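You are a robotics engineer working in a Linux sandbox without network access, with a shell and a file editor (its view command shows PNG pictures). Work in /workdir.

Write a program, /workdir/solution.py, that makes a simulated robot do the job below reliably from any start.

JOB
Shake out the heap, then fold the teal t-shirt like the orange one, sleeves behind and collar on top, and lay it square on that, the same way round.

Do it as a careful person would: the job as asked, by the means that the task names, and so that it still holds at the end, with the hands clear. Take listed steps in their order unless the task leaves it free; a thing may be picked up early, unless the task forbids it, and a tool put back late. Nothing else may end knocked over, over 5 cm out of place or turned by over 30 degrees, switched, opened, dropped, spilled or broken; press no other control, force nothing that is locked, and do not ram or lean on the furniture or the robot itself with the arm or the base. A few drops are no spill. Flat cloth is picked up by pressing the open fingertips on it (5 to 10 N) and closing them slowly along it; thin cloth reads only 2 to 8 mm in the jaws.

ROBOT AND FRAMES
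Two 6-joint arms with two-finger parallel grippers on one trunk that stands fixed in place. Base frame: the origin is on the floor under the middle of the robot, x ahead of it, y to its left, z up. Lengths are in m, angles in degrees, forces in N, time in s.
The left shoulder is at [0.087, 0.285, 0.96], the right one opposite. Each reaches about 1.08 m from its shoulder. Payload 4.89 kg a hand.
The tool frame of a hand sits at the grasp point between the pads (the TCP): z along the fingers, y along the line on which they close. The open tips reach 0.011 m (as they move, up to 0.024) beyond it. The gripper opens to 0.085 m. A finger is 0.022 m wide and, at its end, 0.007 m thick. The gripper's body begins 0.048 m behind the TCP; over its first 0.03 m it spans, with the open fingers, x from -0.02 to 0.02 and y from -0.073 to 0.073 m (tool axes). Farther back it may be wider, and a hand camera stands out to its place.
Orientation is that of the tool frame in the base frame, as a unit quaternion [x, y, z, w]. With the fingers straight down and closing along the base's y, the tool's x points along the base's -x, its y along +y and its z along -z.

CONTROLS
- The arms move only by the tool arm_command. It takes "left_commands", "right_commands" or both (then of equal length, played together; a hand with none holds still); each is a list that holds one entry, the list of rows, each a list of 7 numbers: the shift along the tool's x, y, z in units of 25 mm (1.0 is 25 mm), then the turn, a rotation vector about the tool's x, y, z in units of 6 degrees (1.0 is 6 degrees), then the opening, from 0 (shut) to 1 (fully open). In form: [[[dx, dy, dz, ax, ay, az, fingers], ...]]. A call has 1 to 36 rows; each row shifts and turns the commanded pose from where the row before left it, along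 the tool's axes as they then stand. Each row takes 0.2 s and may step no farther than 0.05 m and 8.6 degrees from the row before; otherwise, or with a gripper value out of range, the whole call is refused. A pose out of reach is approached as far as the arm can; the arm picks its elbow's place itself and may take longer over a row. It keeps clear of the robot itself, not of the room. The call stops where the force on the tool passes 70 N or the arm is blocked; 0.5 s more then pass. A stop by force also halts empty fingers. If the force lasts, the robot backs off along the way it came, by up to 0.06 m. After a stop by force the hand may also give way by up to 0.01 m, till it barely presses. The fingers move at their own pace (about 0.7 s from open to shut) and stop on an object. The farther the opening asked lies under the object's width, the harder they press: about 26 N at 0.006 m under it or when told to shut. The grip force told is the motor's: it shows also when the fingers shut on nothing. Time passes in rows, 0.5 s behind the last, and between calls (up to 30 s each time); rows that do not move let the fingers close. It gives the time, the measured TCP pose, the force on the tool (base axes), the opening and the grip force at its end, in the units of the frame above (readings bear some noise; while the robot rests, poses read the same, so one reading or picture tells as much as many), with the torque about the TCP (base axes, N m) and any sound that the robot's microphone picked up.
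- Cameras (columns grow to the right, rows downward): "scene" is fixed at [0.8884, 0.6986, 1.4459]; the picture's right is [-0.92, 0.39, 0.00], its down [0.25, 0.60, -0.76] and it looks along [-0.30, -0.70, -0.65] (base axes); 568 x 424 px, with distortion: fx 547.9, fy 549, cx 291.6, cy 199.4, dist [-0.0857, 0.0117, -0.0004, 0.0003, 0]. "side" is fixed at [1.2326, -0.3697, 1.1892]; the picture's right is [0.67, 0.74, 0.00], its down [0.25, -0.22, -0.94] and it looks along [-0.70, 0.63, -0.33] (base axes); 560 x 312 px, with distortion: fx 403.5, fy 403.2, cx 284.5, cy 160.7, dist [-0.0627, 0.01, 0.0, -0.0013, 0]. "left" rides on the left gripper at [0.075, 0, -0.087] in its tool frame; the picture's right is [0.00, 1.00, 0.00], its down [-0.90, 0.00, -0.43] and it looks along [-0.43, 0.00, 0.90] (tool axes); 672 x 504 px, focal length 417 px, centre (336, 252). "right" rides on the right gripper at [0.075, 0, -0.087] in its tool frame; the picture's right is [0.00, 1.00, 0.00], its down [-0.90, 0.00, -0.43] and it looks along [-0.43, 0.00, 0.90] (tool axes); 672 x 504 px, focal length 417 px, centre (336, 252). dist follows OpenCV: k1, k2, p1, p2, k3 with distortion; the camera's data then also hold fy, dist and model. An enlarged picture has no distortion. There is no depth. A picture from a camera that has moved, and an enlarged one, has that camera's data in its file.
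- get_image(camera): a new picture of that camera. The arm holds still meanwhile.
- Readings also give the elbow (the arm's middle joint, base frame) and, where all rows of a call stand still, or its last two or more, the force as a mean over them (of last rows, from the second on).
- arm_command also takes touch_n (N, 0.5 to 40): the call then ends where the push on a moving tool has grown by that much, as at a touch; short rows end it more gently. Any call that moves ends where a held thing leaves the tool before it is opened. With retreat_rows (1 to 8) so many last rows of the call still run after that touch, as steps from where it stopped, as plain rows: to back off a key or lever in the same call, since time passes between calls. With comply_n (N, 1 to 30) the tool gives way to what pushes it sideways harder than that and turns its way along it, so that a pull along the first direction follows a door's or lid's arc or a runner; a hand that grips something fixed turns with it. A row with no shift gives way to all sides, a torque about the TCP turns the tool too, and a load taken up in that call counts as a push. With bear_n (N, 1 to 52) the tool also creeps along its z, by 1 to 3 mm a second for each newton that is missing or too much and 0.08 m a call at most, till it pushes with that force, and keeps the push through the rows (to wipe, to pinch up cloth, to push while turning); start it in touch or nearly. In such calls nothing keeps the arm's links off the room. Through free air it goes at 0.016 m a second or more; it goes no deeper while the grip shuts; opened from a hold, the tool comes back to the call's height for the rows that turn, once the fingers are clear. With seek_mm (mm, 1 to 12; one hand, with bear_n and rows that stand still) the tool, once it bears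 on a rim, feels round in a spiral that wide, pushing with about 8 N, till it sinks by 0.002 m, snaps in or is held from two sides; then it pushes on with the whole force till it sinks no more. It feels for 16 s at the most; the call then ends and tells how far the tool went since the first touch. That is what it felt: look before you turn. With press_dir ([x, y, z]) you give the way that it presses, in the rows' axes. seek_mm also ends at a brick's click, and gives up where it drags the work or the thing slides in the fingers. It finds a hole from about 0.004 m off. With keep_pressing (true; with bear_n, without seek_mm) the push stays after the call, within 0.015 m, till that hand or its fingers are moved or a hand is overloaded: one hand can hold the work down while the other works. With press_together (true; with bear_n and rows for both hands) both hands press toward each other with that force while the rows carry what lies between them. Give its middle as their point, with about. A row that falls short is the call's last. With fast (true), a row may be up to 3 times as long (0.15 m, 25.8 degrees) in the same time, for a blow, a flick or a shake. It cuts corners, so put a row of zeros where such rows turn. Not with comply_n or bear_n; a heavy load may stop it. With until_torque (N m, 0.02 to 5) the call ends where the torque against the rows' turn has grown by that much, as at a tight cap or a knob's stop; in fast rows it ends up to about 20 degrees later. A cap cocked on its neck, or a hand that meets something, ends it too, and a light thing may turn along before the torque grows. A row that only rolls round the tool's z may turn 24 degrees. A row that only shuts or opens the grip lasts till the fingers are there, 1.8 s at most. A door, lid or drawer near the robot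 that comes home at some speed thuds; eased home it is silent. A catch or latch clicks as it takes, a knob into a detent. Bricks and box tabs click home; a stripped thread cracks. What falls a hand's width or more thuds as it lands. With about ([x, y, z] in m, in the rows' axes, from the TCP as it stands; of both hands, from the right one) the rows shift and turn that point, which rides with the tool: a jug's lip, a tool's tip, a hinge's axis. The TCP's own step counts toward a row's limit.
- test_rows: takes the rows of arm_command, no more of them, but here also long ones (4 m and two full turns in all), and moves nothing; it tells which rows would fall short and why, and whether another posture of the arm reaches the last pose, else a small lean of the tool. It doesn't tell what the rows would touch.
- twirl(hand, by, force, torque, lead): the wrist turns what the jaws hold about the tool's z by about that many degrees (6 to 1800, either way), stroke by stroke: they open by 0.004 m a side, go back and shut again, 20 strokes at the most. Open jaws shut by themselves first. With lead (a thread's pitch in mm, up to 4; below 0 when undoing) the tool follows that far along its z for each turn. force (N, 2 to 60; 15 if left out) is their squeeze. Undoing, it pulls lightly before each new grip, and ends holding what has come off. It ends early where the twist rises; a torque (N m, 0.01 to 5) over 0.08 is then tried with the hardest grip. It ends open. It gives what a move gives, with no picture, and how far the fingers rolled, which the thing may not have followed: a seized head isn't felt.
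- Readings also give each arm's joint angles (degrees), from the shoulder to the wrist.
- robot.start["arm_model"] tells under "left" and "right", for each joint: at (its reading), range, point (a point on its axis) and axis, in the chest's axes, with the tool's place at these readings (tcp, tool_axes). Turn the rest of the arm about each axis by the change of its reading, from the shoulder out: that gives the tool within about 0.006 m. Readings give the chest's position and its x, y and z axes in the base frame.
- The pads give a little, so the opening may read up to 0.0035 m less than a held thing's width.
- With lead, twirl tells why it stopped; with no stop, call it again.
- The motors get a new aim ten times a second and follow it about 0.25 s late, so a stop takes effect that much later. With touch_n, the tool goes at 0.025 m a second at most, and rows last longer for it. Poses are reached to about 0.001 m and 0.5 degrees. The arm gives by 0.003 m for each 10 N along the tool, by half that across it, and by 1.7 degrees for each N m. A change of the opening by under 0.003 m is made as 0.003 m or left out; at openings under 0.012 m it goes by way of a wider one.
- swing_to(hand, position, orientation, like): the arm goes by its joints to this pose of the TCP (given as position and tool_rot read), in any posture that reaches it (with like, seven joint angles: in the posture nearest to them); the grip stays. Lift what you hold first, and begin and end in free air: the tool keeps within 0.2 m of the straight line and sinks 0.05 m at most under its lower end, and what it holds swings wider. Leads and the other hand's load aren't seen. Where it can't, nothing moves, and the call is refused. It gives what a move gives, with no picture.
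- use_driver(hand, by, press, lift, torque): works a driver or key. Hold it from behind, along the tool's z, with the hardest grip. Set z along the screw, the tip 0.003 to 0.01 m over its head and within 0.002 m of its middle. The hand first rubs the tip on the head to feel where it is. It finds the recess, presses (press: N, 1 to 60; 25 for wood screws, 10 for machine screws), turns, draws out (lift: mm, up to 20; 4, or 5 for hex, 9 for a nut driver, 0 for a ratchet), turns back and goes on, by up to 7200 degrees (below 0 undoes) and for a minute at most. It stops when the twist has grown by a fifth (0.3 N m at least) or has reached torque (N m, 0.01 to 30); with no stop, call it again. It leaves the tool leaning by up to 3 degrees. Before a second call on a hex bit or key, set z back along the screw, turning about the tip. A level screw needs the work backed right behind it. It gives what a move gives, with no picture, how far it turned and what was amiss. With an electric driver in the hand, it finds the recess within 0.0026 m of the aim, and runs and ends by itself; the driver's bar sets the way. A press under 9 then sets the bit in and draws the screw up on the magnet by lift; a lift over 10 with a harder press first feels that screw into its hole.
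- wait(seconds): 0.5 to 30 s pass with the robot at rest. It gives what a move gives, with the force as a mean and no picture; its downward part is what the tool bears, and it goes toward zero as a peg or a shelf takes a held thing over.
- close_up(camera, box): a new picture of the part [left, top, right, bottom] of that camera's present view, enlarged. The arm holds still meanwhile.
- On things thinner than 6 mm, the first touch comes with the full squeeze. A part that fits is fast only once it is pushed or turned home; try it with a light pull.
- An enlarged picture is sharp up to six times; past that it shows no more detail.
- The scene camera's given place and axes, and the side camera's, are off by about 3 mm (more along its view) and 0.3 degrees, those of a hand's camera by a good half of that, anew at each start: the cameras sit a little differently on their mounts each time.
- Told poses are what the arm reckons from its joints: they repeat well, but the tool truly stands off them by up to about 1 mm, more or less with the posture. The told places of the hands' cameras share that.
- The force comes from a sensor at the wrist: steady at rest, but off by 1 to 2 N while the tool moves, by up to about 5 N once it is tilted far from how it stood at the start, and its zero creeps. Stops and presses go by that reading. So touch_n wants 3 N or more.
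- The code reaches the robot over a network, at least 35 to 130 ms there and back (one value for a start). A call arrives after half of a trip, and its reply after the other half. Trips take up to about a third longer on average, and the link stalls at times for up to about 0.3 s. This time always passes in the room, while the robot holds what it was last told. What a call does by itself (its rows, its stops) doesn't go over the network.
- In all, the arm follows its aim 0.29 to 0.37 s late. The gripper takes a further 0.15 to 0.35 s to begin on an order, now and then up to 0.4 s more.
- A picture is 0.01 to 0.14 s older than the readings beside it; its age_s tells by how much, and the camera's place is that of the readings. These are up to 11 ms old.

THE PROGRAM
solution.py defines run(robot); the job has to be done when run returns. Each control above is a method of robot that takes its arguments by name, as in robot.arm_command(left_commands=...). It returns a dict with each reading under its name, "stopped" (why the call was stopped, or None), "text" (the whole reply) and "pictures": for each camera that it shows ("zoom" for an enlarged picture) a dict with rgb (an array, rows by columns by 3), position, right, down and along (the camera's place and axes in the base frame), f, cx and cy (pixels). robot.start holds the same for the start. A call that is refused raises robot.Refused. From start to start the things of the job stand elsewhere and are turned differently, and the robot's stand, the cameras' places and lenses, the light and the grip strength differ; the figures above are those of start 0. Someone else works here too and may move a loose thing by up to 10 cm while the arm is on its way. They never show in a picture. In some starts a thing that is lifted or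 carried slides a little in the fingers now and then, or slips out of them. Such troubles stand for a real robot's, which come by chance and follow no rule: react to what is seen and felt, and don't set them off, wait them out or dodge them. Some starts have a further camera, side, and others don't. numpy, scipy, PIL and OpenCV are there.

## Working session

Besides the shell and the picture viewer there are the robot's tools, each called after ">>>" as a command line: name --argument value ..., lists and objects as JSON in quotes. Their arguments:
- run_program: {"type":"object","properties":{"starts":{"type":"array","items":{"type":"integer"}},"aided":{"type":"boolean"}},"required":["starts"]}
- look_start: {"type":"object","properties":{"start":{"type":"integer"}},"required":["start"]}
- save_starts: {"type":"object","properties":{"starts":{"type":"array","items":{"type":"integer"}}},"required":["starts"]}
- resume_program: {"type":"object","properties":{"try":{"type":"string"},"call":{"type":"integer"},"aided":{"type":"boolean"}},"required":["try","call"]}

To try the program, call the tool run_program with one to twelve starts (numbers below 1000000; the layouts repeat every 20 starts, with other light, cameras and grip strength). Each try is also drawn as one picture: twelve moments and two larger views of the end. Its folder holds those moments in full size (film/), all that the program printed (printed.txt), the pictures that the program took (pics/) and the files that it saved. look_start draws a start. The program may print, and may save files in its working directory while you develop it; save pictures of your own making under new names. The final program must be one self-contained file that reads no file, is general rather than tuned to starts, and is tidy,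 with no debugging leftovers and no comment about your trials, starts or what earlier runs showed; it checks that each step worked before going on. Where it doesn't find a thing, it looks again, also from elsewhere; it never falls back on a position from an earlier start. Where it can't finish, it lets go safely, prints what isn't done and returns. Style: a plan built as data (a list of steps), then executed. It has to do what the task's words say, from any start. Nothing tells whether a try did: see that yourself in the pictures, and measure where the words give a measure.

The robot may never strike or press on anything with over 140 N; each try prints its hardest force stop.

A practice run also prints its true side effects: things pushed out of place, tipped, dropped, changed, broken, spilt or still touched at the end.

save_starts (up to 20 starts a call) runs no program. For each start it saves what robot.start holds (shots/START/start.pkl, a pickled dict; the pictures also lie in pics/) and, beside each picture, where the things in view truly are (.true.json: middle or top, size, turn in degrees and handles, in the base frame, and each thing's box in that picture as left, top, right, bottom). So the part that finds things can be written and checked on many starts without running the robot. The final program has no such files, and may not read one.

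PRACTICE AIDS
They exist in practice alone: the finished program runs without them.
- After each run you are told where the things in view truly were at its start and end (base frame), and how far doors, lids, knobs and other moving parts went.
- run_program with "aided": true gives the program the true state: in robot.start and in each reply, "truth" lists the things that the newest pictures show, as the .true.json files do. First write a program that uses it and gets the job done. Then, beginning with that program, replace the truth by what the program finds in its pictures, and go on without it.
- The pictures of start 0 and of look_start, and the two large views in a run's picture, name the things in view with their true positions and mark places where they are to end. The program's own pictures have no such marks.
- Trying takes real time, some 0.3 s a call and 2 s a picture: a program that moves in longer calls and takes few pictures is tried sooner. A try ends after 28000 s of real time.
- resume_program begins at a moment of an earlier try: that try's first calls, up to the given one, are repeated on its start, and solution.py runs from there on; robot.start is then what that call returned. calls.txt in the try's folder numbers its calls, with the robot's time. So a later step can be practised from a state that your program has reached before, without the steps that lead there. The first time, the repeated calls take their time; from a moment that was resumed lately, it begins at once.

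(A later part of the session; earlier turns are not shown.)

```bash
cd /workdir; python3 -c "
import pickle,json,glob,numpy as np
for s in range(20):
    for t in json.load(open(f'shots/{s}/pics/000_scene.true.json'))['things']:
        if 'teal' in t['name']: print(s,t)
for s in range(20):
    d=pickle.load(open(f'shots/{s}/start.pkl','rb'))
    for c in ['scene','side','left']:
        p=d['pictures'][c]; print(s,c,p['position'],p['along'],p['f'],p['rgb'].shape)
"
```

```text
0 {'name': 'teal t-shirt', 'centre': [0.781, 0.22, 0.775], 'corners': [[0.683, 0.286, 0.75], [0.743, 0.135, 0.75], [0.89, 0.152, 0.744], [0.809, 0.32, 0.746]], 'top_z': 0.868, 'own_corners': [[0.862, 0.215, 0.742], [0.786, 0.197, 0.741], [0.764, 0.318, 0.741], [0.842, 0.147, 0.744]], 'lies_open': 0.17, 'neck': [0.69, 0.273, 0.741], 'box': [157, 279, 316, 411]}
1 {'name': 'teal t-shirt', 'centre': [0.781, 0.22, 0.775], 'corners': [[0.683, 0.286, 0.75], [0.743, 0.135, 0.75], [0.89, 0.152, 0.744], [0.809, 0.32, 0.746]], 'top_z': 0.868, 'own_corners': [[0.862, 0.215, 0.742], [0.786, 0.197, 0.741], [0.764, 0.318, 0.741], [0.842, 0.147, 0.744]], 'lies_open': 0.17, 'neck': [0.69, 0.273, 0.741], 'box': [163, 239, 333, 376]}
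2 {'name': 'teal t-shirt', 'centre': [0.799, 0.24, 0.775], 'corners': [[0.69, 0.308, 0.744], [0.771, 0.14, 0.746], [0.896, 0.174, 0.75], [0.837, 0.325, 0.75]], 'top_z': 0.868, 'own_corners': [[0.718, 0.245, 0.742], [0.794, 0.263, 0.741], [0.816, 0.142, 0.741], [0.738, 0.313, 0.744]], 'lies_open': 0.17, 'neck': [0.89, 0.187, 0.741], 'box': [210, 239, 355, 352]}
3 {'name': 'teal t-shirt', 'centre': [0.781, 0.22, 0.775], 'corners': [[0.683, 0.286, 0.75], [0.743, 0.135, 0.75], [0.89, 0.152, 0.744], [0.809, 0.32, 0.746]], 'top_z': 0.868, 'own_corners': [[0.862, 0.215, 0.742], [0.786, 0.197, 0.741], [0.764, 0.318, 0.741], [0.842, 0.147, 0.744]], 'lies_open': 0.17, 'neck': [0.69, 0.273, 0.741], 'box': [207, 241, 319, 339]}
4 {'name': 'teal t-shirt', 'centre': [0.781, 0.22, 0.775], 'corners': [[0.683, 0.286, 0.75], [0.743, 0.135, 0.75], [0.89, 0.152, 0.744], [0.809, 0.32, 0.746]], 'top_z': 0.868, 'own_corners': [[0.862, 0.215, 0.742], [0.786, 0.197, 0.741], [0.764, 0.318, 0.741], [0.842, 0.147, 0.744]], 'lies_open': 0.17, 'neck': [0.69, 0.273, 0.741], 'box': [147, 257, 299, 371]}
5 {'name': 'teal t-shirt', 'centre': [0.799, 0.24, 0.775], 'corners': [[0.69, 0.308, 0.744], [0.771, 0.14, 0.746], [0.896, 0.174, 0.75], [0.837, 0.325, 0.75]], 'top_z': 0.868, 'own_corners': [[0.718, 0.245, 0.742], [0.794, 0.263, 0.741], [0.816, 0.142, 0.741], [0.738, 0.313, 0.744]], 'lies_open': 0.17, 'neck': [0.89, 0.187, 0.741], 'box': [169, 264, 340, 391]}
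6 {'name': 'teal t-shirt', 'centre': [0.781, 0.22, 0.775], 'corners': [[0.683, 0.286, 0.75], [0.743, 0.135, 0.75], [0.89, 0.152, 0.744], [0.809, 0.32, 0.746]], 'top_z': 0.868, 'own_corners': [[0.862, 0.215, 0.742], [0.786, 0.197, 0.741], [0.764, 0.318, 0.741], [0.842, 0.147, 0.744]], 'lies_open': 0.17, 'neck': [0.69, 0.273, 0.741], 'box': [172, 233, 325, 360]}
7 {'name': 'teal t-shirt', 'centre': [0.799, 0.24, 0.775], 'corners': [[0.69, 0.308, 0.744], [0.771, 0.14, 0.746], [0.896, 0.175, 0.75], [0.837, 0.325, 0.75]], 'top_z': 0.868, 'own_corners': [[0.718, 0.245, 0.742], [0.794, 0.263, 0.741], [0.816, 0.142, 0.741], [0.738, 0.313, 0.744]], 'lies_open': 0.17, 'neck': [0.89, 0.188, 0.741], 'box': [205, 254, 349, 365]}
8 {'name': 'teal t-shirt', 'centre': [0.781, 0.22, 0.775], 'corners': [[0.683, 0.286, 0.75], [0.743, 0.135, 0.75], [0.89, 0.152, 0.744], [0.809, 0.32, 0.746]], 'top_z': 0.868, 'own_corners': [[0.862, 0.215, 0.742], [0.786, 0.197, 0.741], [0.764, 0.318, 0.741], [0.842, 0.147, 0.744]], 'lies_open': 0.17, 'neck': [0.69, 0.273, 0.741], 'box': [156, 262, 322, 390]}
9 {'name': 'teal t-shirt', 'centre': [0.799, 0.24, 0.775], 'corners': [[0.69, 0.308, 0.744], [0.771, 0.14, 0.746], [0.896, 0.174, 0.75], [0.837, 0.325, 0.75]], 'top_z': 0.868, 'own_corners': [[0.718, 0.245, 0.742], [0.794, 0.263, 0.741], [0.816, 0.142, 0.741], [0.738, 0.313, 0.744]], 'lies_open': 0.17, 'neck': [0.89, 0.187, 0.741], 'box': [178, 252, 326, 375]}
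10 {'name': 'teal t-shirt', 'centre': [0.781, 0.22, 0.775], 'corners': [[0.683, 0.286, 0.75], [0.743, 0.135, 0.75], [0.89, 0.152, 0.744], [0.809, 0.32, 0.746]], 'top_z': 0.868, 'own_corners': [[0.862, 0.215, 0.742], [0.786, 0.197, 0.741], [0.764, 0.318, 0.741], [0.842, 0.147, 0.744]], 'lies_open': 0.17, 'neck': [0.69, 0.273, 0.741], 'box': [153, 247, 322, 376]}
11 {'name': 'teal t-shirt', 'centre': [0.799, 0.24, 0.775], 'corners': [[0.69, 0.308, 0.744], [0.771, 0.14, 0.746], [0.896, 0.174, 0.75], [0.837, 0.325, 0.75]], 'top_z': 0.868, 'own_corners': [[0.718, 0.245, 0.742], [0.794, 0.263, 0.741], [0.816, 0.142, 0.741], [0.738, 0.313, 0.744]], 'lies_open': 0.17, 'neck': [0.89, 0.187, 0.741], 'box': [339, 240, 457, 358]}
12 {'name': 'teal t-shirt', 'centre': [0.781, 0.22, 0.775], 'corners': [[0.683, 0.286, 0.75], [0.743, 0.135, 0.75], [0.89, 0.152, 0.744], [0.809, 0.32, 0.746]], 'top_z': 0.868, 'own_corners': [[0.862, 0.215, 0.742], [0.786, 0.197, 0.741], [0.764, 0.318, 0.741], [0.842, 0.147, 0.744]], 'lies_open': 0.17, 'neck': [0.69, 0.273, 0.741], 'box': [167, 248, 341, 380]}
13 {'name': 'teal t-shirt', 'centre': [0.799, 0.24, 0.775], 'corners': [[0.69, 0.308, 0.744], [0.771, 0.14, 0.746], [0.896, 0.174, 0.75], [0.837, 0.325, 0.75]], 'top_z': 0.868, 'own_corners': [[0.718, 0.245, 0.742], [0.794, 0.263, 0.741], [0.816, 0.142, 0.741], [0.738, 0.313, 0.744]], 'lies_open': 0.17, 'neck': [0.89, 0.187, 0.741], 'box': [234, 236, 389, 356]}
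14 {'name': 'teal t-shirt', 'centre': [0.799, 0.24, 0.775], 'corners': [[0.69, 0.308, 0.744], [0.771, 0.14, 0.746], [0.896, 0.174, 0.75], [0.837, 0.325, 0.75]], 'top_z': 0.868, 'own_corners': [[0.718, 0.245, 0.742], [0.794, 0.263, 0.741], [0.816, 0.142, 0.741], [0.738, 0.313, 0.744]], 'lies_open': 0.17, 'neck': [0.89, 0.187, 0.741], 'box': [148, 274, 308, 392]}
15 {'name': 'teal t-shirt', 'centre': [0.799, 0.24, 0.775], 'corners': [[0.69, 0.308, 0.744], [0.771, 0.14, 0.746], [0.896, 0.174, 0.75], [0.837, 0.325, 0.75]], 'top_z': 0.868, 'own_corners': [[0.718, 0.245, 0.742], [0.794, 0.263, 0.741], [0.816, 0.142, 0.741], [0.738, 0.313, 0.744]], 'lies_open': 0.17, 'neck': [0.89, 0.187, 0.741], 'box': [158, 294, 313, 411]}
16 {'name': 'teal t-shirt', 'centre': [0.781, 0.22, 0.775], 'corners': [[0.683, 0.286, 0.75], [0.743, 0.135, 0.75], [0.89, 0.152, 0.744], [0.809, 0.32, 0.746]], 'top_z': 0.868, 'own_corners': [[0.862, 0.215, 0.742], [0.786, 0.197, 0.741], [0.764, 0.318, 0.741], [0.842, 0.147, 0.744]], 'lies_open': 0.17, 'neck': [0.69, 0.273, 0.741], 'box': [265, 209, 393, 343]}
17 {'name': 'teal t-shirt', 'centre': [0.781, 0.22, 0.775], 'corners': [[0.683, 0.286, 0.75], [0.743, 0.135, 0.75], [0.89, 0.152, 0.744], [0.809, 0.32, 0.746]], 'top_z': 0.868, 'own_corners': [[0.862, 0.215, 0.742], [0.786, 0.197, 0.741], [0.764, 0.318, 0.741], [0.842, 0.147, 0.744]], 'lies_open': 0.17, 'neck': [0.69, 0.273, 0.741], 'box': [153, 258, 311, 378]}
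18 {'name': 'teal t-shirt', 'centre': [0.781, 0.22, 0.775], 'corners': [[0.683, 0.286, 0.75], [0.743, 0.135, 0.75], [0.89, 0.152, 0.744], [0.809, 0.32, 0.746]], 'top_z': 0.868, 'own_corners': [[0.862, 0.215, 0.742], [0.786, 0.197, 0.741], [0.764, 0.318, 0.741], [0.842, 0.147, 0.744]], 'lies_open': 0.17, 'neck': [0.69, 0.273, 0.741], 'box': [309, 214, 426, 354]}
19 {'name': 'teal t-shirt', 'centre': [0.799, 0.24, 0.775], 'corners': [[0.69, 0.308, 0.744], [0.771, 0.14, 0.746], [0.896, 0.174, 0.75], [0.837, 0.325, 0.75]], 'top_z': 0.868, 'own_corners': [[0.718, 0.245, 0.742], [0.794, 0.263, 0.741], [0.816, 0.142, 0.741], [0.738, 0.313, 0.744]], 'lies_open': 0.17, 'neck': [0.89, 0.187, 0.741], 'box': [159, 257, 318, 375]}
0 scene [0.8884 0.6986 1.4459] [-0.2951 -0.7026 -0.6475] 547.9 (424, 568, 3)
0 side [ 1.2326 -0.3697  1.1892] [-0.6994  0.6318 -0.3343] 403.5 (312, 560, 3)
0 left [0.4403 0.3748 1.1359] [ 4.329e-01 -7.000e-04 -9.014e-01] 416.7 (504, 672, 3)
1 scene [1.2544 0.5113 1.2856] [-0.7687 -0.3713 -0.5208] 542.8 (424, 568, 3)
1 side [ 1.0898 -0.4335  1.1566] [-0.5374  0.7891 -0.2977] 403.5 (312, 560, 3)
1 left [0.4259 0.3591 1.0758] [ 0.4306  0.0017 -0.9026] 416.7 (504, 672, 3)
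2 scene [1.1939 0.438  1.4622] [-0.613  -0.2799 -0.7388] 547.9 (424, 568, 3)
2 side [ 1.027  -0.4939  1.1189] [-0.4191  0.8781 -0.2308] 403.5 (312, 560, 3)
2 left [0.5954 0.3993 1.1173] [ 4.298e-01  6.000e-04 -9.029e-01] 416.7 (504, 672, 3)
3 scene [0.8229 0.7057 1.5966] [-0.1351 -0.6283 -0.7661] 471.1 (424, 568, 3)
3 side [ 0.9741 -0.5536  1.2544] [-0.3909  0.8395 -0.3774] 403.5 (312, 560, 3)
3 left [0.5351 0.5146 1.0836] [ 0.4288 -0.0014 -0.9034] 416.7 (504, 672, 3)
4 scene [1.1154 0.6191 1.4656] [-0.5863 -0.4641 -0.664 ] 534.0 (424, 568, 3)
4 side [0.759  0.9693 1.0978] [-0.115  -0.9715 -0.2073] 403.5 (312, 560, 3)
4 left [0.4377 0.444  1.1448] [ 0.4314  0.0019 -0.9022] 416.7 (504, 672, 3)
5 scene [1.039  0.6282 1.4253] [-0.4586 -0.5753 -0.6772] 547.9 (424, 568, 3)
5 side [0.357  0.7467 1.1087] [ 0.5268 -0.8152 -0.2405] 403.5 (312, 560, 3)
5 left [0.5332 0.3766 1.1224] [ 4.297e-01  5.000e-04 -9.030e-01] 416.7 (504, 672, 3)
6 scene [1.2567 0.5098 1.4008] [-0.709  -0.3248 -0.6259] 547.9 (424, 568, 3)
6 side [0.3477 0.8601 1.1211] [ 0.4647 -0.856  -0.2268] 403.5 (312, 560, 3)
6 left [0.4231 0.4274 1.1345] [ 4.314e-01 -9.000e-04 -9.021e-01] 416.7 (504, 672, 3)
7 scene [1.1661 0.4659 1.5034] [-0.5774 -0.318  -0.752 ] 547.9 (424, 568, 3)
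7 side [ 1.2069 -0.4346  1.1966] [-0.6463  0.6871 -0.332 ] 403.5 (312, 560, 3)
7 left [0.5673 0.4175 1.0842] [ 4.310e-01 -2.000e-04 -9.024e-01] 416.7 (504, 672, 3)
8 scene [0.9983 0.6361 1.4502] [-0.4341 -0.5837 -0.6861] 547.9 (424, 568, 3)
8 side [-0.0881  0.8793  1.1341] [ 0.6964 -0.6954 -0.1773] 403.5 (312, 560, 3)
8 left [0.4641 0.3948 1.0648] [ 4.316e-01  6.000e-04 -9.021e-01] 416.7 (504, 672, 3)
9 scene [0.8553 0.8584 1.335 ] [-0.1625 -0.8447 -0.5101] 547.9 (424, 568, 3)
9 side [ 0.9383 -0.5058  1.1756] [-0.3218  0.8973 -0.3022] 403.5 (312, 560, 3)
9 left [0.5605 0.48   1.0599] [ 4.291e-01  4.000e-04 -9.032e-01] 416.7 (504, 672, 3)
10 scene [1.0656 0.6628 1.3821] [-0.5132 -0.5951 -0.6185] 547.9 (424, 568, 3)
10 side [ 0.8112 -0.6062  1.0757] [-0.1181  0.9795 -0.1633] 403.5 (312, 560, 3)
10 left [0.449  0.3627 1.1495] [ 0.4297 -0.001  -0.903 ] 416.7 (504, 672, 3)
11 scene [ 1.2422 -0.1786  1.4598] [-0.68    0.3302 -0.6547] 547.9 (424, 568, 3)
11 side [1.1837 0.787  1.1191] [-0.6306 -0.732  -0.2579] 403.5 (312, 560, 3)
11 left [0.5947 0.4419 1.1332] [ 0.4317 -0.0023 -0.902 ] 416.7 (504, 672, 3)
12 scene [1.1009 0.5598 1.3838] [-0.5674 -0.4955 -0.6577] 540.2 (424, 568, 3)
12 side [ 1.217  -0.3628  1.069 ] [-0.7056  0.685  -0.1812] 403.5 (312, 560, 3)
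12 left [0.4726 0.3324 1.0722] [ 4.315e-01  5.000e-04 -9.021e-01] 416.7 (504, 672, 3)
13 scene [1.2745 0.3885 1.3241] [-0.736  -0.2844 -0.6144] 547.9 (424, 568, 3)
13 side [ 1.2646 -0.3426  1.0979] [-0.7437  0.6312 -0.2203] 403.5 (312, 560, 3)
13 left [0.4472 0.3189 1.0611] [ 4.302e-01 -6.000e-04 -9.027e-01] 416.7 (504, 672, 3)
14 scene [1.1195 0.5979 1.4517] [-0.5903 -0.4428 -0.6749] 547.9 (424, 568, 3)
14 side [ 1.1968 -0.3793  1.1012] [-0.6772  0.7001 -0.2262] 403.5 (312, 560, 3)
14 left [0.4232 0.4427 1.0751] [ 0.4308 -0.0011 -0.9024] 416.7 (504, 672, 3)
15 scene [0.8851 0.5838 1.5579] [-0.3077 -0.5452 -0.7798] 533.1 (424, 568, 3)
15 side [ 0.8032 -0.5713  1.1641] [-0.1512  0.9511 -0.2693] 403.5 (312, 560, 3)
15 left [0.4447 0.3917 1.1327] [ 4.303e-01 -6.000e-04 -9.027e-01] 416.7 (504, 672, 3)
16 scene [1.1897 0.158  1.5222] [-0.5838  0.0142 -0.8118] 547.9 (424, 568, 3)
16 side [ 0.9938 -0.5054  1.1241] [-0.4137  0.8787 -0.2383] 403.5 (312, 560, 3)
16 left [0.5476 0.3918 1.1017] [ 4.329e-01  1.000e-04 -9.014e-01] 416.7 (504, 672, 3)
17 scene [1.1522 0.662  1.4096] [-0.6035 -0.5385 -0.588 ] 547.9 (424, 568, 3)
17 side [ 1.1414 -0.4276  1.1461] [-0.5905  0.7572 -0.2793] 403.5 (312, 560, 3)
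17 left [0.551  0.448  1.1435] [ 0.43   -0.0018 -0.9029] 416.7 (504, 672, 3)
18 scene [ 1.1906 -0.0802  1.5149] [-0.6135  0.2452 -0.7506] 547.9 (424, 568, 3)
18 side [0.1411 0.6408 1.1868] [ 0.7139 -0.6329 -0.2996] 403.5 (312, 560, 3)
18 left [0.5346 0.4517 1.0816] [ 0.4281  0.001  -0.9037] 416.7 (504, 672, 3)
19 scene [1.1389 0.6838 1.4069] [-0.5806 -0.5499 -0.6004] 547.9 (424, 568, 3)
19 side [ 1.0332 -0.5073  1.0817] [-0.4676  0.8651 -0.1813] 403.5 (312, 560, 3)
19 left [0.5654 0.4787 1.128 ] [ 4.299e-01 -1.000e-04 -9.028e-01] 416.7 (504, 672, 3)
```

View /workdir/mine/sheet_side.png

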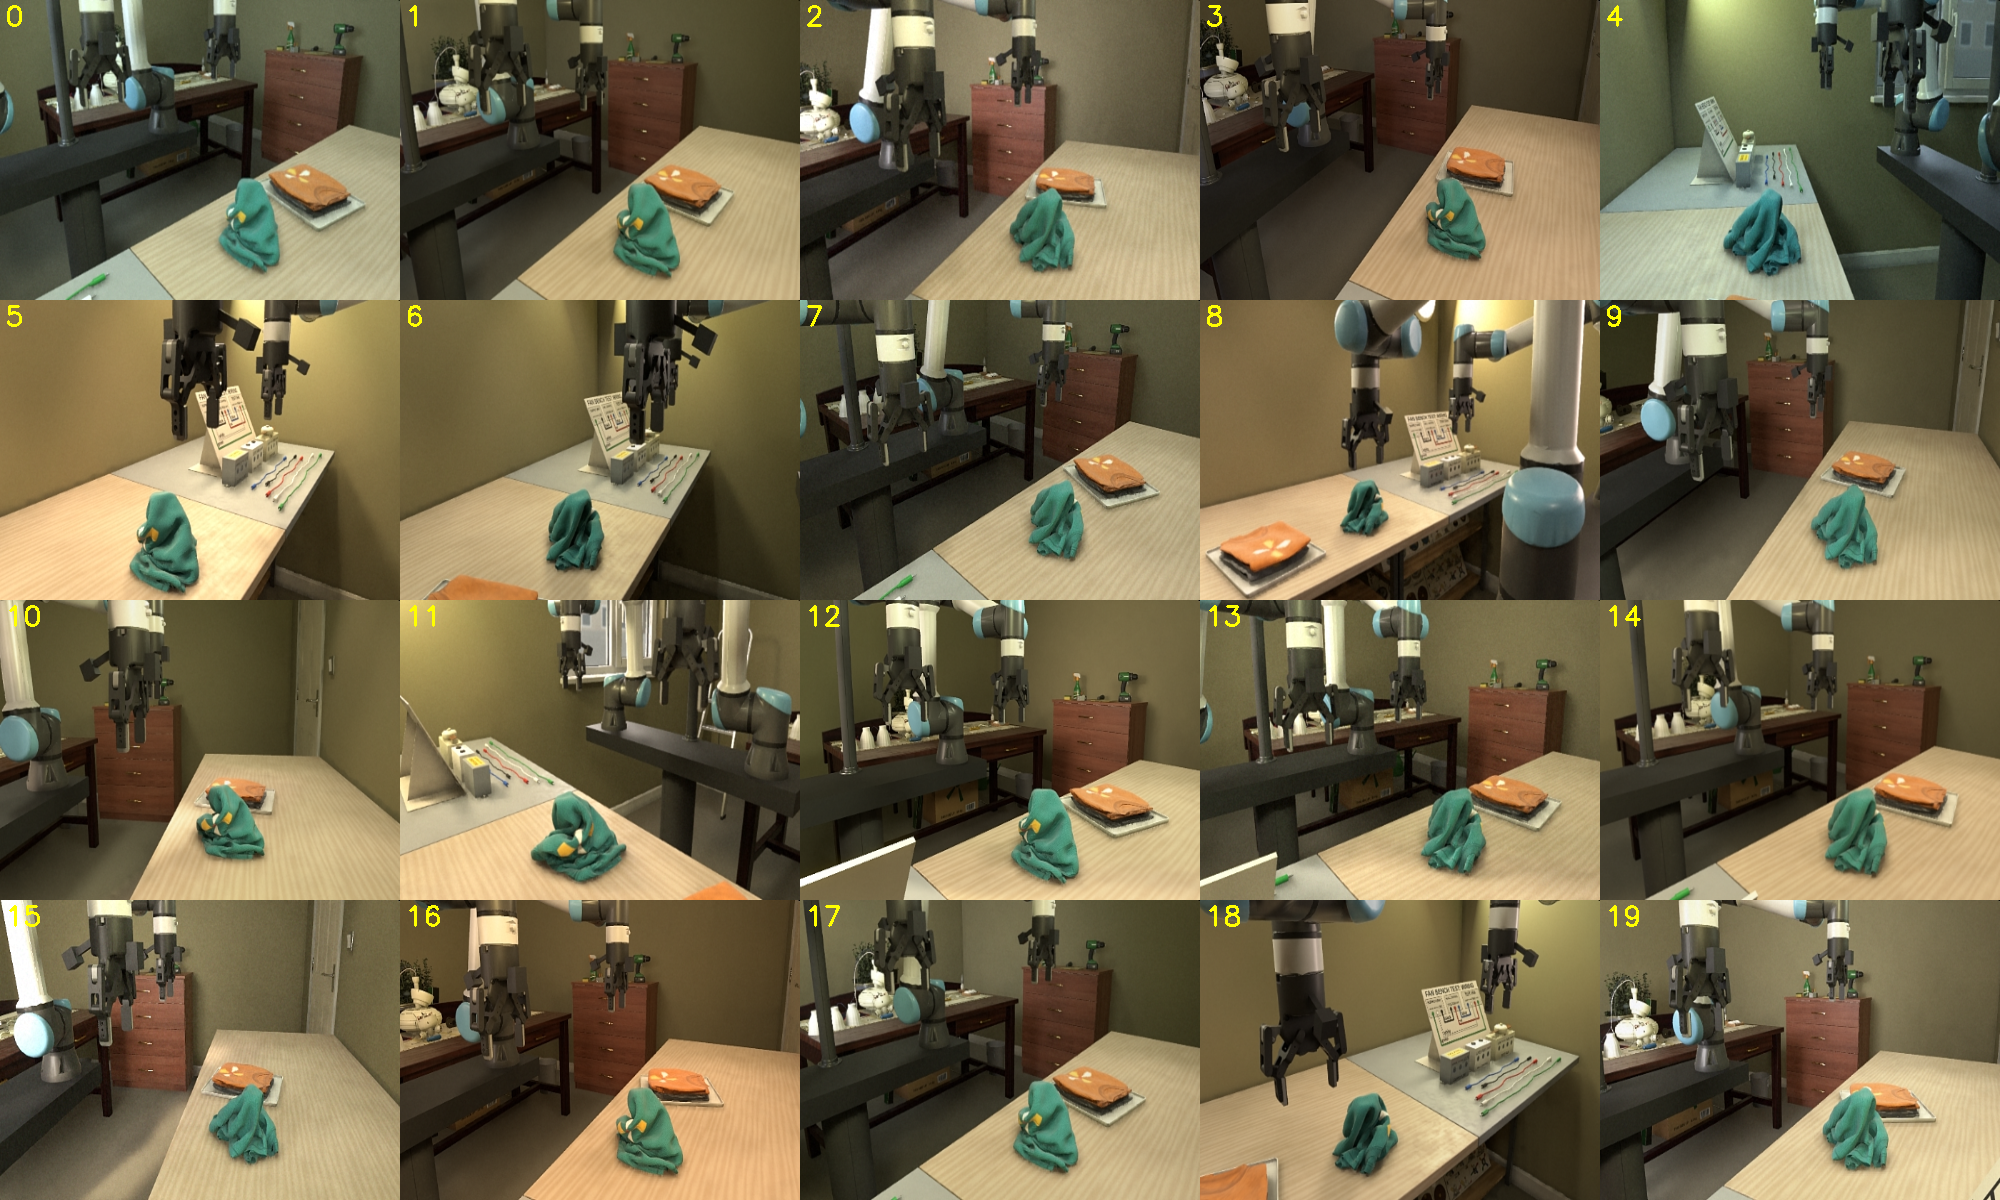

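```bash
cd /workdir; mkdir -p dev; cat > dev/lib.py <<'E'
import time, pickle
import numpy as np, cv2
from scipy.spatial.transform import Rotation as Rot, Slerp

DOWN = np.array([[-1., 0, 0], [0, 1, 0], [0, 0, -1]])
def ori(yaw=0., lean=0., lean_dir=0.):
    """fingers down, turned by yaw about z, then fingers leaned by `lean` toward heading lean_dir"""
    R = Rot.from_euler('z', yaw, degrees=True).as_matrix() @ DOWN
    a = np.radians(lean_dir)
    ax = np.array([np.sin(a), -np.cos(a), 0.])
    return Rot.from_rotvec(ax*np.radians(lean)).as_matrix() @ R

class Bot:
    def __init__(s, robot):
        s.r = robot; s.last = robot.start; s.n = 0
        s.grip = {h: (1.0 if s.last[h+'_opening'] > 0.08 else (0.0 if s.last[h+'_opening']<0.02 else s.last[h+'_opening']/0.085)) for h in ('left', 'right')}
        s.t0 = time.time(); s.log = []
    def pos(s, h): return np.array(s.last[h+'_position'], float)
    def rot(s, h): return Rot.from_quat(s.last[h+'_tool_rot']).as_matrix()
    def teal(s):
        for t in s.last.get('truth', []) or []:
            if 'teal' in t['name']: return t
    def say(s, tag):
        L = s.last
        print('%6.1f real %6.1f %s | L %s o%.4f F%s | R %s o%.4f F%s | stop %s' % (L['clock'], time.time()-s.t0, tag, L['left_position'], L['left_opening'], L['left_wrist_force'], L['right_position'], L['right_opening'], L['right_wrist_force'], L['stopped']), flush=True)
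    def play(s, paths, tag='', **kw):
        """paths: hand -> list of (p, R, grip)"""
        n = max(len(v) for v in paths.values())
        for i0 in range(0, n, 36):
            args = {}
            for h, path in paths.items():
                path = path + [path[-1]]*(n-len(path))
                p, R = s.pos(h), s.rot(h); rows = []
                for q, Q, g in path[i0:i0+36]:
                    d = R.T @ (q-p)/0.025
                    w = Rot.from_matrix(R.T @ Q).as_rotvec(degrees=True)/6
                    rows.append([float(x) for x in (*d, *w, g)]); p, R = q, Q; s.grip[h] = g
                args[h+'_commands'] = [rows]
            s.last = s.r.arm_command(**args, **kw)
            s.say(tag)
            if s.last['stopped']: break
        return s.last
    def line(s, h, way, n):
        p, R, g = s.pos(h), s.rot(h), s.grip[h]; out = []
        for (q, Q, gg), k in zip(way, n):
            q = p if q is None else np.array(q, float); Q = R if Q is None else Q; gg = g if gg is None else gg
            sl = Slerp([0, 1], Rot.from_matrix([R, Q]))
            for i in range(1, k+1):
                t = i/k; out.append((p+(q-p)*t, sl(t).as_matrix(), g+(gg-g)*t))
            p, R, g = q, Q, gg
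        return out
    def move(s, step=0.04, turn=7.5, rows=1, tag='move', left=None, right=None, **kw):
        ways = {h: w for h, w in (('left', left), ('right', right)) if w is not None}
        for h in ways:
            if isinstance(ways[h], tuple): ways[h] = [ways[h]]
            ways[h] = [tuple(w)+(None,)*(3-len(w)) for w in ways[h]]
        m = max(len(w) for w in ways.values()); n = [rows]*m
        for h, way in ways.items():
            p, R = s.pos(h), s.rot(h)
            for i, (q, Q, g) in enumerate(way):
                q = p if q is None else np.array(q, float); Q = R if Q is None else Q
                a = np.degrees(Rot.from_matrix(R.T@Q).magnitude())
                n[i] = max(n[i], int(np.ceil(np.linalg.norm(q-p)/step-1e-6)), int(np.ceil(a/turn-1e-6))); p, R = q, Q
        return s.play({h: s.line(h, w, n) for h, w in ways.items()}, tag, **kw)
    def look(s, cam):
        s.last = s.r.get_image(camera=cam); s.say('look '+cam)
        if s.teal(): print('     truth', {k: v for k, v in s.teal().items() if k not in ('name', 'box')})
        return s.last['pictures'][cam]
E
cat > dev/e1.py <<'E'
def run(robot):
    b = Bot(robot)
    print(robot.start.keys())
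    b.move(left=([0.72, 0.45, 1.30], ori(0, 25, 0), 1), right=([0.62, -0.12, 1.30], ori(0, 25, 0), 1))
    print(b.last['text']); print(b.last.keys(), b.last.get('pictures', {}).keys())
    b.look('left'); b.look('right')
    print(b.last['text'])
    b.move(left=([0.85, 0.55, 1.0], ori(0, 25, 0), 1))
    b.look('left')
    b.move(left=[([0.78, 0.22, 1.0], ori(0), 1), ([0.78, 0.22, 0.82], ori(0), 1)])
    b.look('left')
    b.move(left=(None, None, 0), rows=5)
    b.move(left=([0.70, 0.2, 1.35], ori(0), 0))
    b.look('scene'); b.look('side')
    b.move(right=([0.45, -0.2, 1.05], ori(0, 80, 55), 1))
    b.look('right')
E
cat > dev/mk.sh <<'E'
#!/bin/bash
cd /workdir; cat "$@" > solution.py; python3 -m py_compile solution.py && echo built
E
chmod +x dev/mk.sh; dev/mk.sh dev/lib.py dev/e1.py
```

```text
built
```

>>> run_program --starts '[0]' --aided true

```text
start 0: the program crashed; ended at 3 s after 2 calls; force stops 0; side effects: none; picture: runs/002_start0/film.png
truly, at the start (base frame, m): teal t-shirt middle [0.781, 0.22, 0.775], its own corners (two of the hem, then the upper outer ends) [[0.862, 0.215, 0.742], [0.786, 0.197, 0.741], [0.764, 0.318, 0.741], [0.842, 0.147, 0.744]], the middle of its top edge [0.69, 0.273, 0.741], 17% lying open; green lead plug middle [0.633, -0.169, 0.746], turned -1.0 degrees; white lead plug middle [0.669, -0.219, 0.746], turned -1.0 degrees; red lead plug middle [0.705, -0.239, 0.746], turned -1.0 degrees; folded orange t-shirt middle [0.784, 0.542, 0.775], turned -102.0 degrees; blue lead plug middle [0.777, -0.269, 0.746], turned -1.0 degrees; black lead plug middle [0.741, -0.329, 0.746], turned -1.0 degrees; folded grey t-shirt middle [0.788, 0.545, 0.754], turned -103.0 degrees; laundry tray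 middle [0.788, 0.542, 0.746], turned -102.0 degrees
truly, at the end (base frame, m): teal t-shirt middle [0.781, 0.22, 0.775], its own corners (two of the hem, then the upper outer ends) [[0.862, 0.215, 0.742], [0.786, 0.197, 0.741], [0.764, 0.318, 0.741], [0.842, 0.147, 0.744]], the middle of its top edge [0.69, 0.273, 0.741], 17% lying open
position', 'chest axes', 'truth', 'pictures', 'arm_model'])
   2.5 real    4.1 move | L [0.7202, 0.4503, 1.2998] o0.0853 F[-0.3, 1.0, -0.4] | R [0.6196, -0.1204, 1.2995] o0.0853 F[-0.6, 1.2, 1.3] | stop None
clock: 2.5
left_position: [0.7202, 0.4503, 1.2998]
left_tool_rot: [0.001, 0.977, -0.001, 0.213]
left_wrist_force: [-0.3, 1.0, -0.4]
left_wrist_torque: [-0.13, -0.05, -0.03]
left_opening: 0.0853
left_gripper_force: 0.1
left_joint angles: [-17.0, 10.0, 0.0, 65.0, 98.6, 82.8, -15.7]
left_elbow: [0.133, 0.4351, 1.3791]
right_position: [0.6196, -0.1204, 1.2995]
right_tool_rot: [0.0, 0.976, 0.002, 0.217]
right_wrist_force: [-0.6, 1.2, 1.3]
right_wrist_torque: [-0.15, 0.0, -0.05]
right_opening: 0.0853
right_gripper_force: 0.1
right_joint angles: [19.0, 7.9, 0.0, 67.8, 99.6, 97.7, 17.2]
right_elbow: [0.1131, -0.3941, 1.381]
left joints allow a turn about the tool's z of: [160.0, -190.0]
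right joints allow a turn about the tool's z of: [150.0, -190.0]
chest position: [-0.0001, -0.0, 0.9601]
chest axes: [[1.0, 0.0, 0.0001], [0.0, 1.0, 0.0], [-0.0001, 0.0, 1.0]]
dict_keys(['stopped', 'text', 'clock', 'left_position', 'left_tool_rot', 'left_wrist_force', 'left_wrist_torque', 'left_opening', 'left_gripper_force', 'left_joint angles', 'left_elbow', 'right_position', 'right_tool_rot', 'right_wrist_force', 'right_wrist_torque', 'right_opening', 'right_gripper_force', 'right_joint angles', 'right_elbow', "left joints allow a turn about the tool's z of", "right joints allow a turn about the tool's z of", 'chest position', 'chest axes', 'truth', 'pictures']) dict_keys([])
Traceback (most recent call last):
  File "solution.py", line 74, in run
    b.look('left'); b.look('right')
    ~~~~~~^^^^^^^^
  File "solution.py", line 66, in look
    s.last = s.r.get_image(camera=cam); s.say('look '+cam)
                                        ~~~~~^^^^^^^^^^^^^
  File "solution.py", line 25, in say
    print('%6.1f real %6.1f %s | L %s o%.4f F%s | R %s o%.4f F%s | stop %s' % (L['clock'], time.time()-s.t0, tag, L['left_position'], L['left_opening'], L['left_wrist_force'], L['right_position'], L['right_opening'], L['right_wrist_force'], L['stopped']), flush=True)
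                                                                               ~^^^^^^^^^
KeyError: 'clock'
```

```bash
cd /workdir; python3 - <<'E'
s=open('dev/lib.py').read()
s=s.replace("s.last = s.r.get_image(camera=cam); s.say('look '+cam)","s.last = {**s.last, **s.r.get_image(camera=cam)}; s.say('look '+cam)")
open('dev/lib.py','w').write(s)
E
dev/mk.sh dev/lib.py dev/e1.py; ls runs runs/*
```

```text
built
runs:
002_start0

runs/002_start0:
calls.txt
film
film.png
pics
printed.txt
solution.py
```

>>> run_program --starts '[0]' --aided true

```text
start 0: the program ran to its end; ended at 25 s after 13 calls; force stops 0; side effects: te tee is still touched; picture: runs/003_start0/film.png
truly, at the start (base frame, m): teal t-shirt middle [0.781, 0.22, 0.775], its own corners (two of the hem, then the upper outer ends) [[0.862, 0.215, 0.742], [0.786, 0.197, 0.741], [0.764, 0.318, 0.741], [0.842, 0.147, 0.744]], the middle of its top edge [0.69, 0.273, 0.741], 17% lying open; green lead plug middle [0.633, -0.169, 0.746], turned -1.0 degrees; white lead plug middle [0.669, -0.219, 0.746], turned -1.0 degrees; red lead plug middle [0.705, -0.239, 0.746], turned -1.0 degrees; folded orange t-shirt middle [0.784, 0.542, 0.775], turned -102.0 degrees; blue lead plug middle [0.777, -0.269, 0.746], turned -1.0 degrees; black lead plug middle [0.741, -0.329, 0.746], turned -1.0 degrees; folded grey t-shirt middle [0.788, 0.545, 0.754], turned -103.0 degrees; laundry tray middle [0.788, 0.542, 0.746], turned -102.0 degrees
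truly, at the end (base frame, m): teal t-shirt middle [0.715, 0.202, 1.182], its own corners (two of the hem, then the upper outer ends) [[0.75, 0.247, 1.085], [0.752, 0.18, 1.169], [0.638, 0.212, 1.09], [0.798, 0.192, 1.017]], the middle of its top edge [0.619, 0.197, 1.093], 12% lying open; green lead plug middle [0.633, -0.169, 0.746], turned -1.0 degrees; white lead plug middle [0.669, -0.219, 0.746], turned -1.0 degrees; black lead plug middle [0.741, -0.329, 0.746], turned -1.0 degrees
, 0.273, 0.741]}
   8.8 real   20.1 move | L [0.7789, 0.221, 0.8192] o0.0853 F[-0.3, 0.3, 0.7] | R [0.6196, -0.1201, 1.2998] o0.0853 F[-0.1, 1.1, 1.1] | stop None
   8.8 real   22.5 look left | L [0.7789, 0.221, 0.8192] o0.0853 F[-0.3, 0.3, 0.7] | R [0.6196, -0.1201, 1.2998] o0.0853 F[-0.1, 1.1, 1.1] | stop None
     truth {'centre': [0.782, 0.221, 0.771], 'corners': [[0.684, 0.286, 0.75], [0.743, 0.135, 0.75], [0.89, 0.152, 0.744], [0.811, 0.32, 0.745]], 'top_z': 0.842, 'own_corners': [[0.862, 0.215, 0.742], [0.786, 0.197, 0.741], [0.765, 0.318, 0.741], [0.842, 0.147, 0.743]], 'lies_open': 0.17, 'neck': [0.69, 0.273, 0.741]}
  17.8 real  132.9 move | L [0.7788, 0.2212, 0.8192] o0.0099 F[0.0, 0.1, 0.2] | R [0.6197, -0.1201, 1.2998] o0.0853 F[-0.1, 1.3, 1.1] | stop None
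  21.2 real  188.3 move | L [0.7046, 0.2007, 1.3074] o0.0099 F[-0.1, 0.3, -0.6] | R [0.6198, -0.1202, 1.2998] o0.0853 F[-0.1, 1.3, 0.8] | stop None
  21.2 real  190.2 look scene | L [0.7046, 0.2007, 1.3074] o0.0099 F[-0.1, 0.3, -0.6] | R [0.6198, -0.1202, 1.2998] o0.0853 F[-0.1, 1.3, 0.8] | stop None
     truth {'centre': [0.715, 0.201, 1.181], 'corners': [[0.616, 0.193, 1.091], [0.739, 0.112, 1.056], [0.805, 0.195, 1.012], [0.772, 0.278, 1.152]], 'top_z': 1.331, 'own_corners': [[0.753, 0.246, 1.085], [0.752, 0.179, 1.169], [0.64, 0.213, 1.089], [0.793, 0.19, 1.015]], 'lies_open': 0.12, 'neck': [0.621, 0.2, 1.092]}
  21.2 real  192.2 look side | L [0.7046, 0.2007, 1.3074] o0.0099 F[-0.1, 0.3, -0.6] | R [0.6198, -0.1202, 1.2998] o0.0853 F[-0.1, 1.3, 0.8] | stop None
     truth {'centre': [0.715, 0.201, 1.182], 'corners': [[0.617, 0.19, 1.091], [0.742, 0.11, 1.057], [0.801, 0.247, 1.089], [0.729, 0.274, 1.114]], 'top_z': 1.331, 'own_corners': [[0.753, 0.246, 1.085], [0.752, 0.179, 1.169], [0.64, 0.211, 1.088], [0.793, 0.19, 1.016]], 'lies_open': 0.12, 'neck': [0.622, 0.197, 1.092]}
  24.5 real  224.8 move | L [0.7047, 0.2012, 1.3077] o0.0099 F[-0.4, 0.2, -1.0] | R [0.4495, -0.2009, 1.0501] o0.0853 F[-0.3, 1.5, 2.4] | stop None
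  24.5 real  227.3 look right | L [0.7047, 0.2012, 1.3077] o0.0099 F[-0.4, 0.2, -1.0] | R [0.4495, -0.2009, 1.0501] o0.0853 F[-0.3, 1.5, 2.4] | stop None
     truth {'centre': [0.715, 0.202, 1.182], 'corners': [[0.615, 0.189, 1.092], [0.741, 0.115, 1.055], [0.811, 0.197, 1.013], [0.77, 0.279, 1.153]], 'top_z': 1.332, 'own_corners': [[0.75, 0.247, 1.085], [0.752, 0.18, 1.169], [0.638, 0.212, 1.09], [0.798, 0.192, 1.017]], 'lies_open': 0.12, 'neck': [0.619, 0.197, 1.093]}
```

View /workdir/runs/003_start0/film.png

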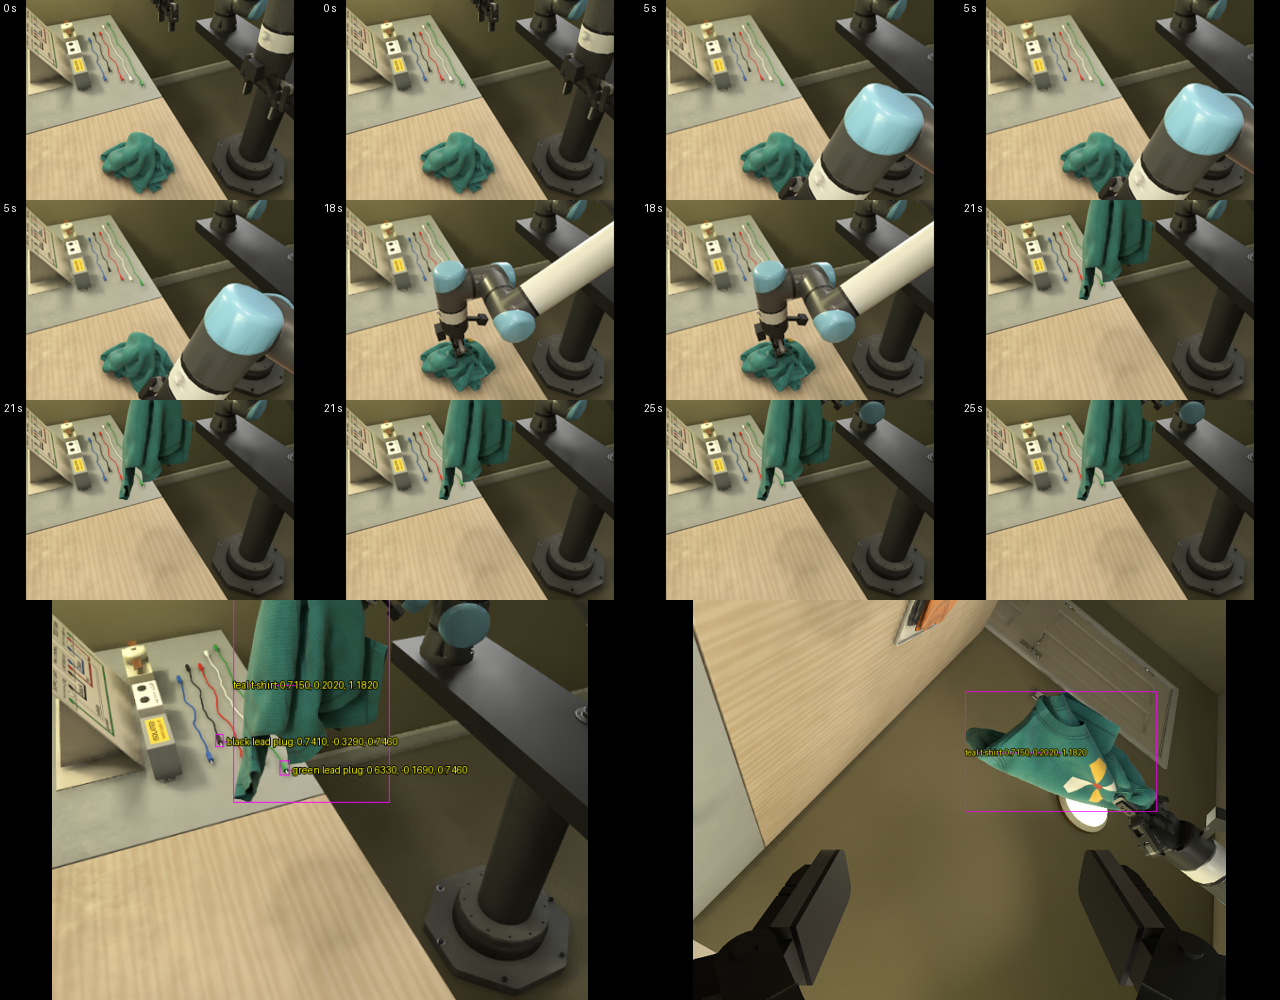

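```bash
cd /workdir; ls runs/003_start0/*; cat runs/003_start0/calls.txt; grep real runs/003_start0/printed.txt | cut -c1-150; cat > dev/mont.py <<'E'
import sys, cv2, numpy as np
# mont.py out cols width files...
out, cols, w = sys.argv[1], int(sys.argv[2]), int(sys.argv[3])
ims=[]
for f in sys.argv[4:]:
    im=cv2.imread(f); h=int(w*0.75); s=min(w/im.shape[1],h/im.shape[0]); im=cv2.resize(im,None,fx=s,fy=s,interpolation=cv2.INTER_AREA)
    c=np.zeros((h,w,3),np.uint8); c[:im.shape[0],:im.shape[1]]=im[:h,:w]
    cv2.putText(c,'/'.join(f.split('/')[-3:]).replace('pics/','').replace('.png',''),(4,14),0,0.45,(0,255,255),1); ims.append(c)
while len(ims)%cols: ims.append(np.zeros_like(ims[0]))
cv2.imwrite(out,np.vstack([np.hstack(ims[i:i+cols]) for i in range(0,len(ims),cols)]))
E
python3 dev/mont.py mine/m.png 3 640 $(ls runs/003_start0/pics/*.png | grep -v 000_)
```

```text
runs/003_start0/calls.txt
runs/003_start0/film.png
runs/003_start0/printed.txt
runs/003_start0/solution.py

runs/003_start0/film:
00_0s.png
01_0s.png
02_5s.png
03_5s.png
04_5s.png
05_18s.png
06_18s.png
07_21s.png
08_21s.png
09_21s.png
10_25s.png
11_25s.png

runs/003_start0/pics:
000_left.json
000_left.png
000_right.json
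000_right.png
000_scene.json
000_scene.png
000_side.json
000_side.png
002_left.json
002_left.png
003_right.json
003_right.png
006_left.json
006_left.png
008_left.json
008_left.png
012_scene.json
012_scene.png
013_side.json
013_side.png
015_right.json
015_right.png
1 2.5 s arm_command
2 2.6 s get_image
3 2.7 s get_image
4 5.2 s arm_command
5 5.3 s get_image
6 8.8 s arm_command
7 8.9 s get_image
8 17.8 s arm_command
9 21.2 s arm_command
10 21.3 s get_image
11 21.4 s get_image
12 24.5 s arm_command
13 24.6 s get_image
   2.5 real    3.7 move | L [0.7199, 0.45, 1.2996] o0.0853 F[-0.3, 0.6, -0.3] | R [0.6199, -0.1202, 1.2996] o0.0853 F[-0.4, 1.5, 0.8] | stop None
   2.5 real    4.9 look left | L [0.7199, 0.45, 1.2996] o0.0853 F[-0.3, 0.6, -0.3] | R [0.6199, -0.1202, 1.2996] o0.0853 F[-0.4, 1.5, 0.8] | stop None
   2.5 real    6.3 look right | L [0.7199, 0.45, 1.2996] o0.0853 F[-0.3, 0.6, -0.3] | R [0.6199, -0.1202, 1.2996] o0.0853 F[-0.4, 1.5, 0.8] | stop Non
   5.2 real    9.2 move | L [0.8513, 0.5494, 1.0007] o0.0853 F[-0.1, 0.5, -0.3] | R [0.6197, -0.1206, 1.2999] o0.0853 F[-0.3, 0.9, 1.1] | stop None
   5.2 real   10.7 look left | L [0.8513, 0.5494, 1.0007] o0.0853 F[-0.1, 0.5, -0.3] | R [0.6197, -0.1206, 1.2999] o0.0853 F[-0.3, 0.9, 1.1] | stop No
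   8.8 real   20.1 move | L [0.7789, 0.221, 0.8192] o0.0853 F[-0.3, 0.3, 0.7] | R [0.6196, -0.1201, 1.2998] o0.0853 F[-0.1, 1.1, 1.1] | stop None
   8.8 real   22.5 look left | L [0.7789, 0.221, 0.8192] o0.0853 F[-0.3, 0.3, 0.7] | R [0.6196, -0.1201, 1.2998] o0.0853 F[-0.1, 1.1, 1.1] | stop None
  17.8 real  132.9 move | L [0.7788, 0.2212, 0.8192] o0.0099 F[0.0, 0.1, 0.2] | R [0.6197, -0.1201, 1.2998] o0.0853 F[-0.1, 1.3, 1.1] | stop None
  21.2 real  188.3 move | L [0.7046, 0.2007, 1.3074] o0.0099 F[-0.1, 0.3, -0.6] | R [0.6198, -0.1202, 1.2998] o0.0853 F[-0.1, 1.3, 0.8] | stop None
  21.2 real  190.2 look scene | L [0.7046, 0.2007, 1.3074] o0.0099 F[-0.1, 0.3, -0.6] | R [0.6198, -0.1202, 1.2998] o0.0853 F[-0.1, 1.3, 0.8] | stop N
  21.2 real  192.2 look side | L [0.7046, 0.2007, 1.3074] o0.0099 F[-0.1, 0.3, -0.6] | R [0.6198, -0.1202, 1.2998] o0.0853 F[-0.1, 1.3, 0.8] | stop No
  24.5 real  224.8 move | L [0.7047, 0.2012, 1.3077] o0.0099 F[-0.4, 0.2, -1.0] | R [0.4495, -0.2009, 1.0501] o0.0853 F[-0.3, 1.5, 2.4] | stop None
  24.5 real  227.3 look right | L [0.7047, 0.2012, 1.3077] o0.0099 F[-0.4, 0.2, -1.0] | R [0.4495, -0.2009, 1.0501] o0.0853 F[-0.3, 1.5, 2.4] | stop N
```

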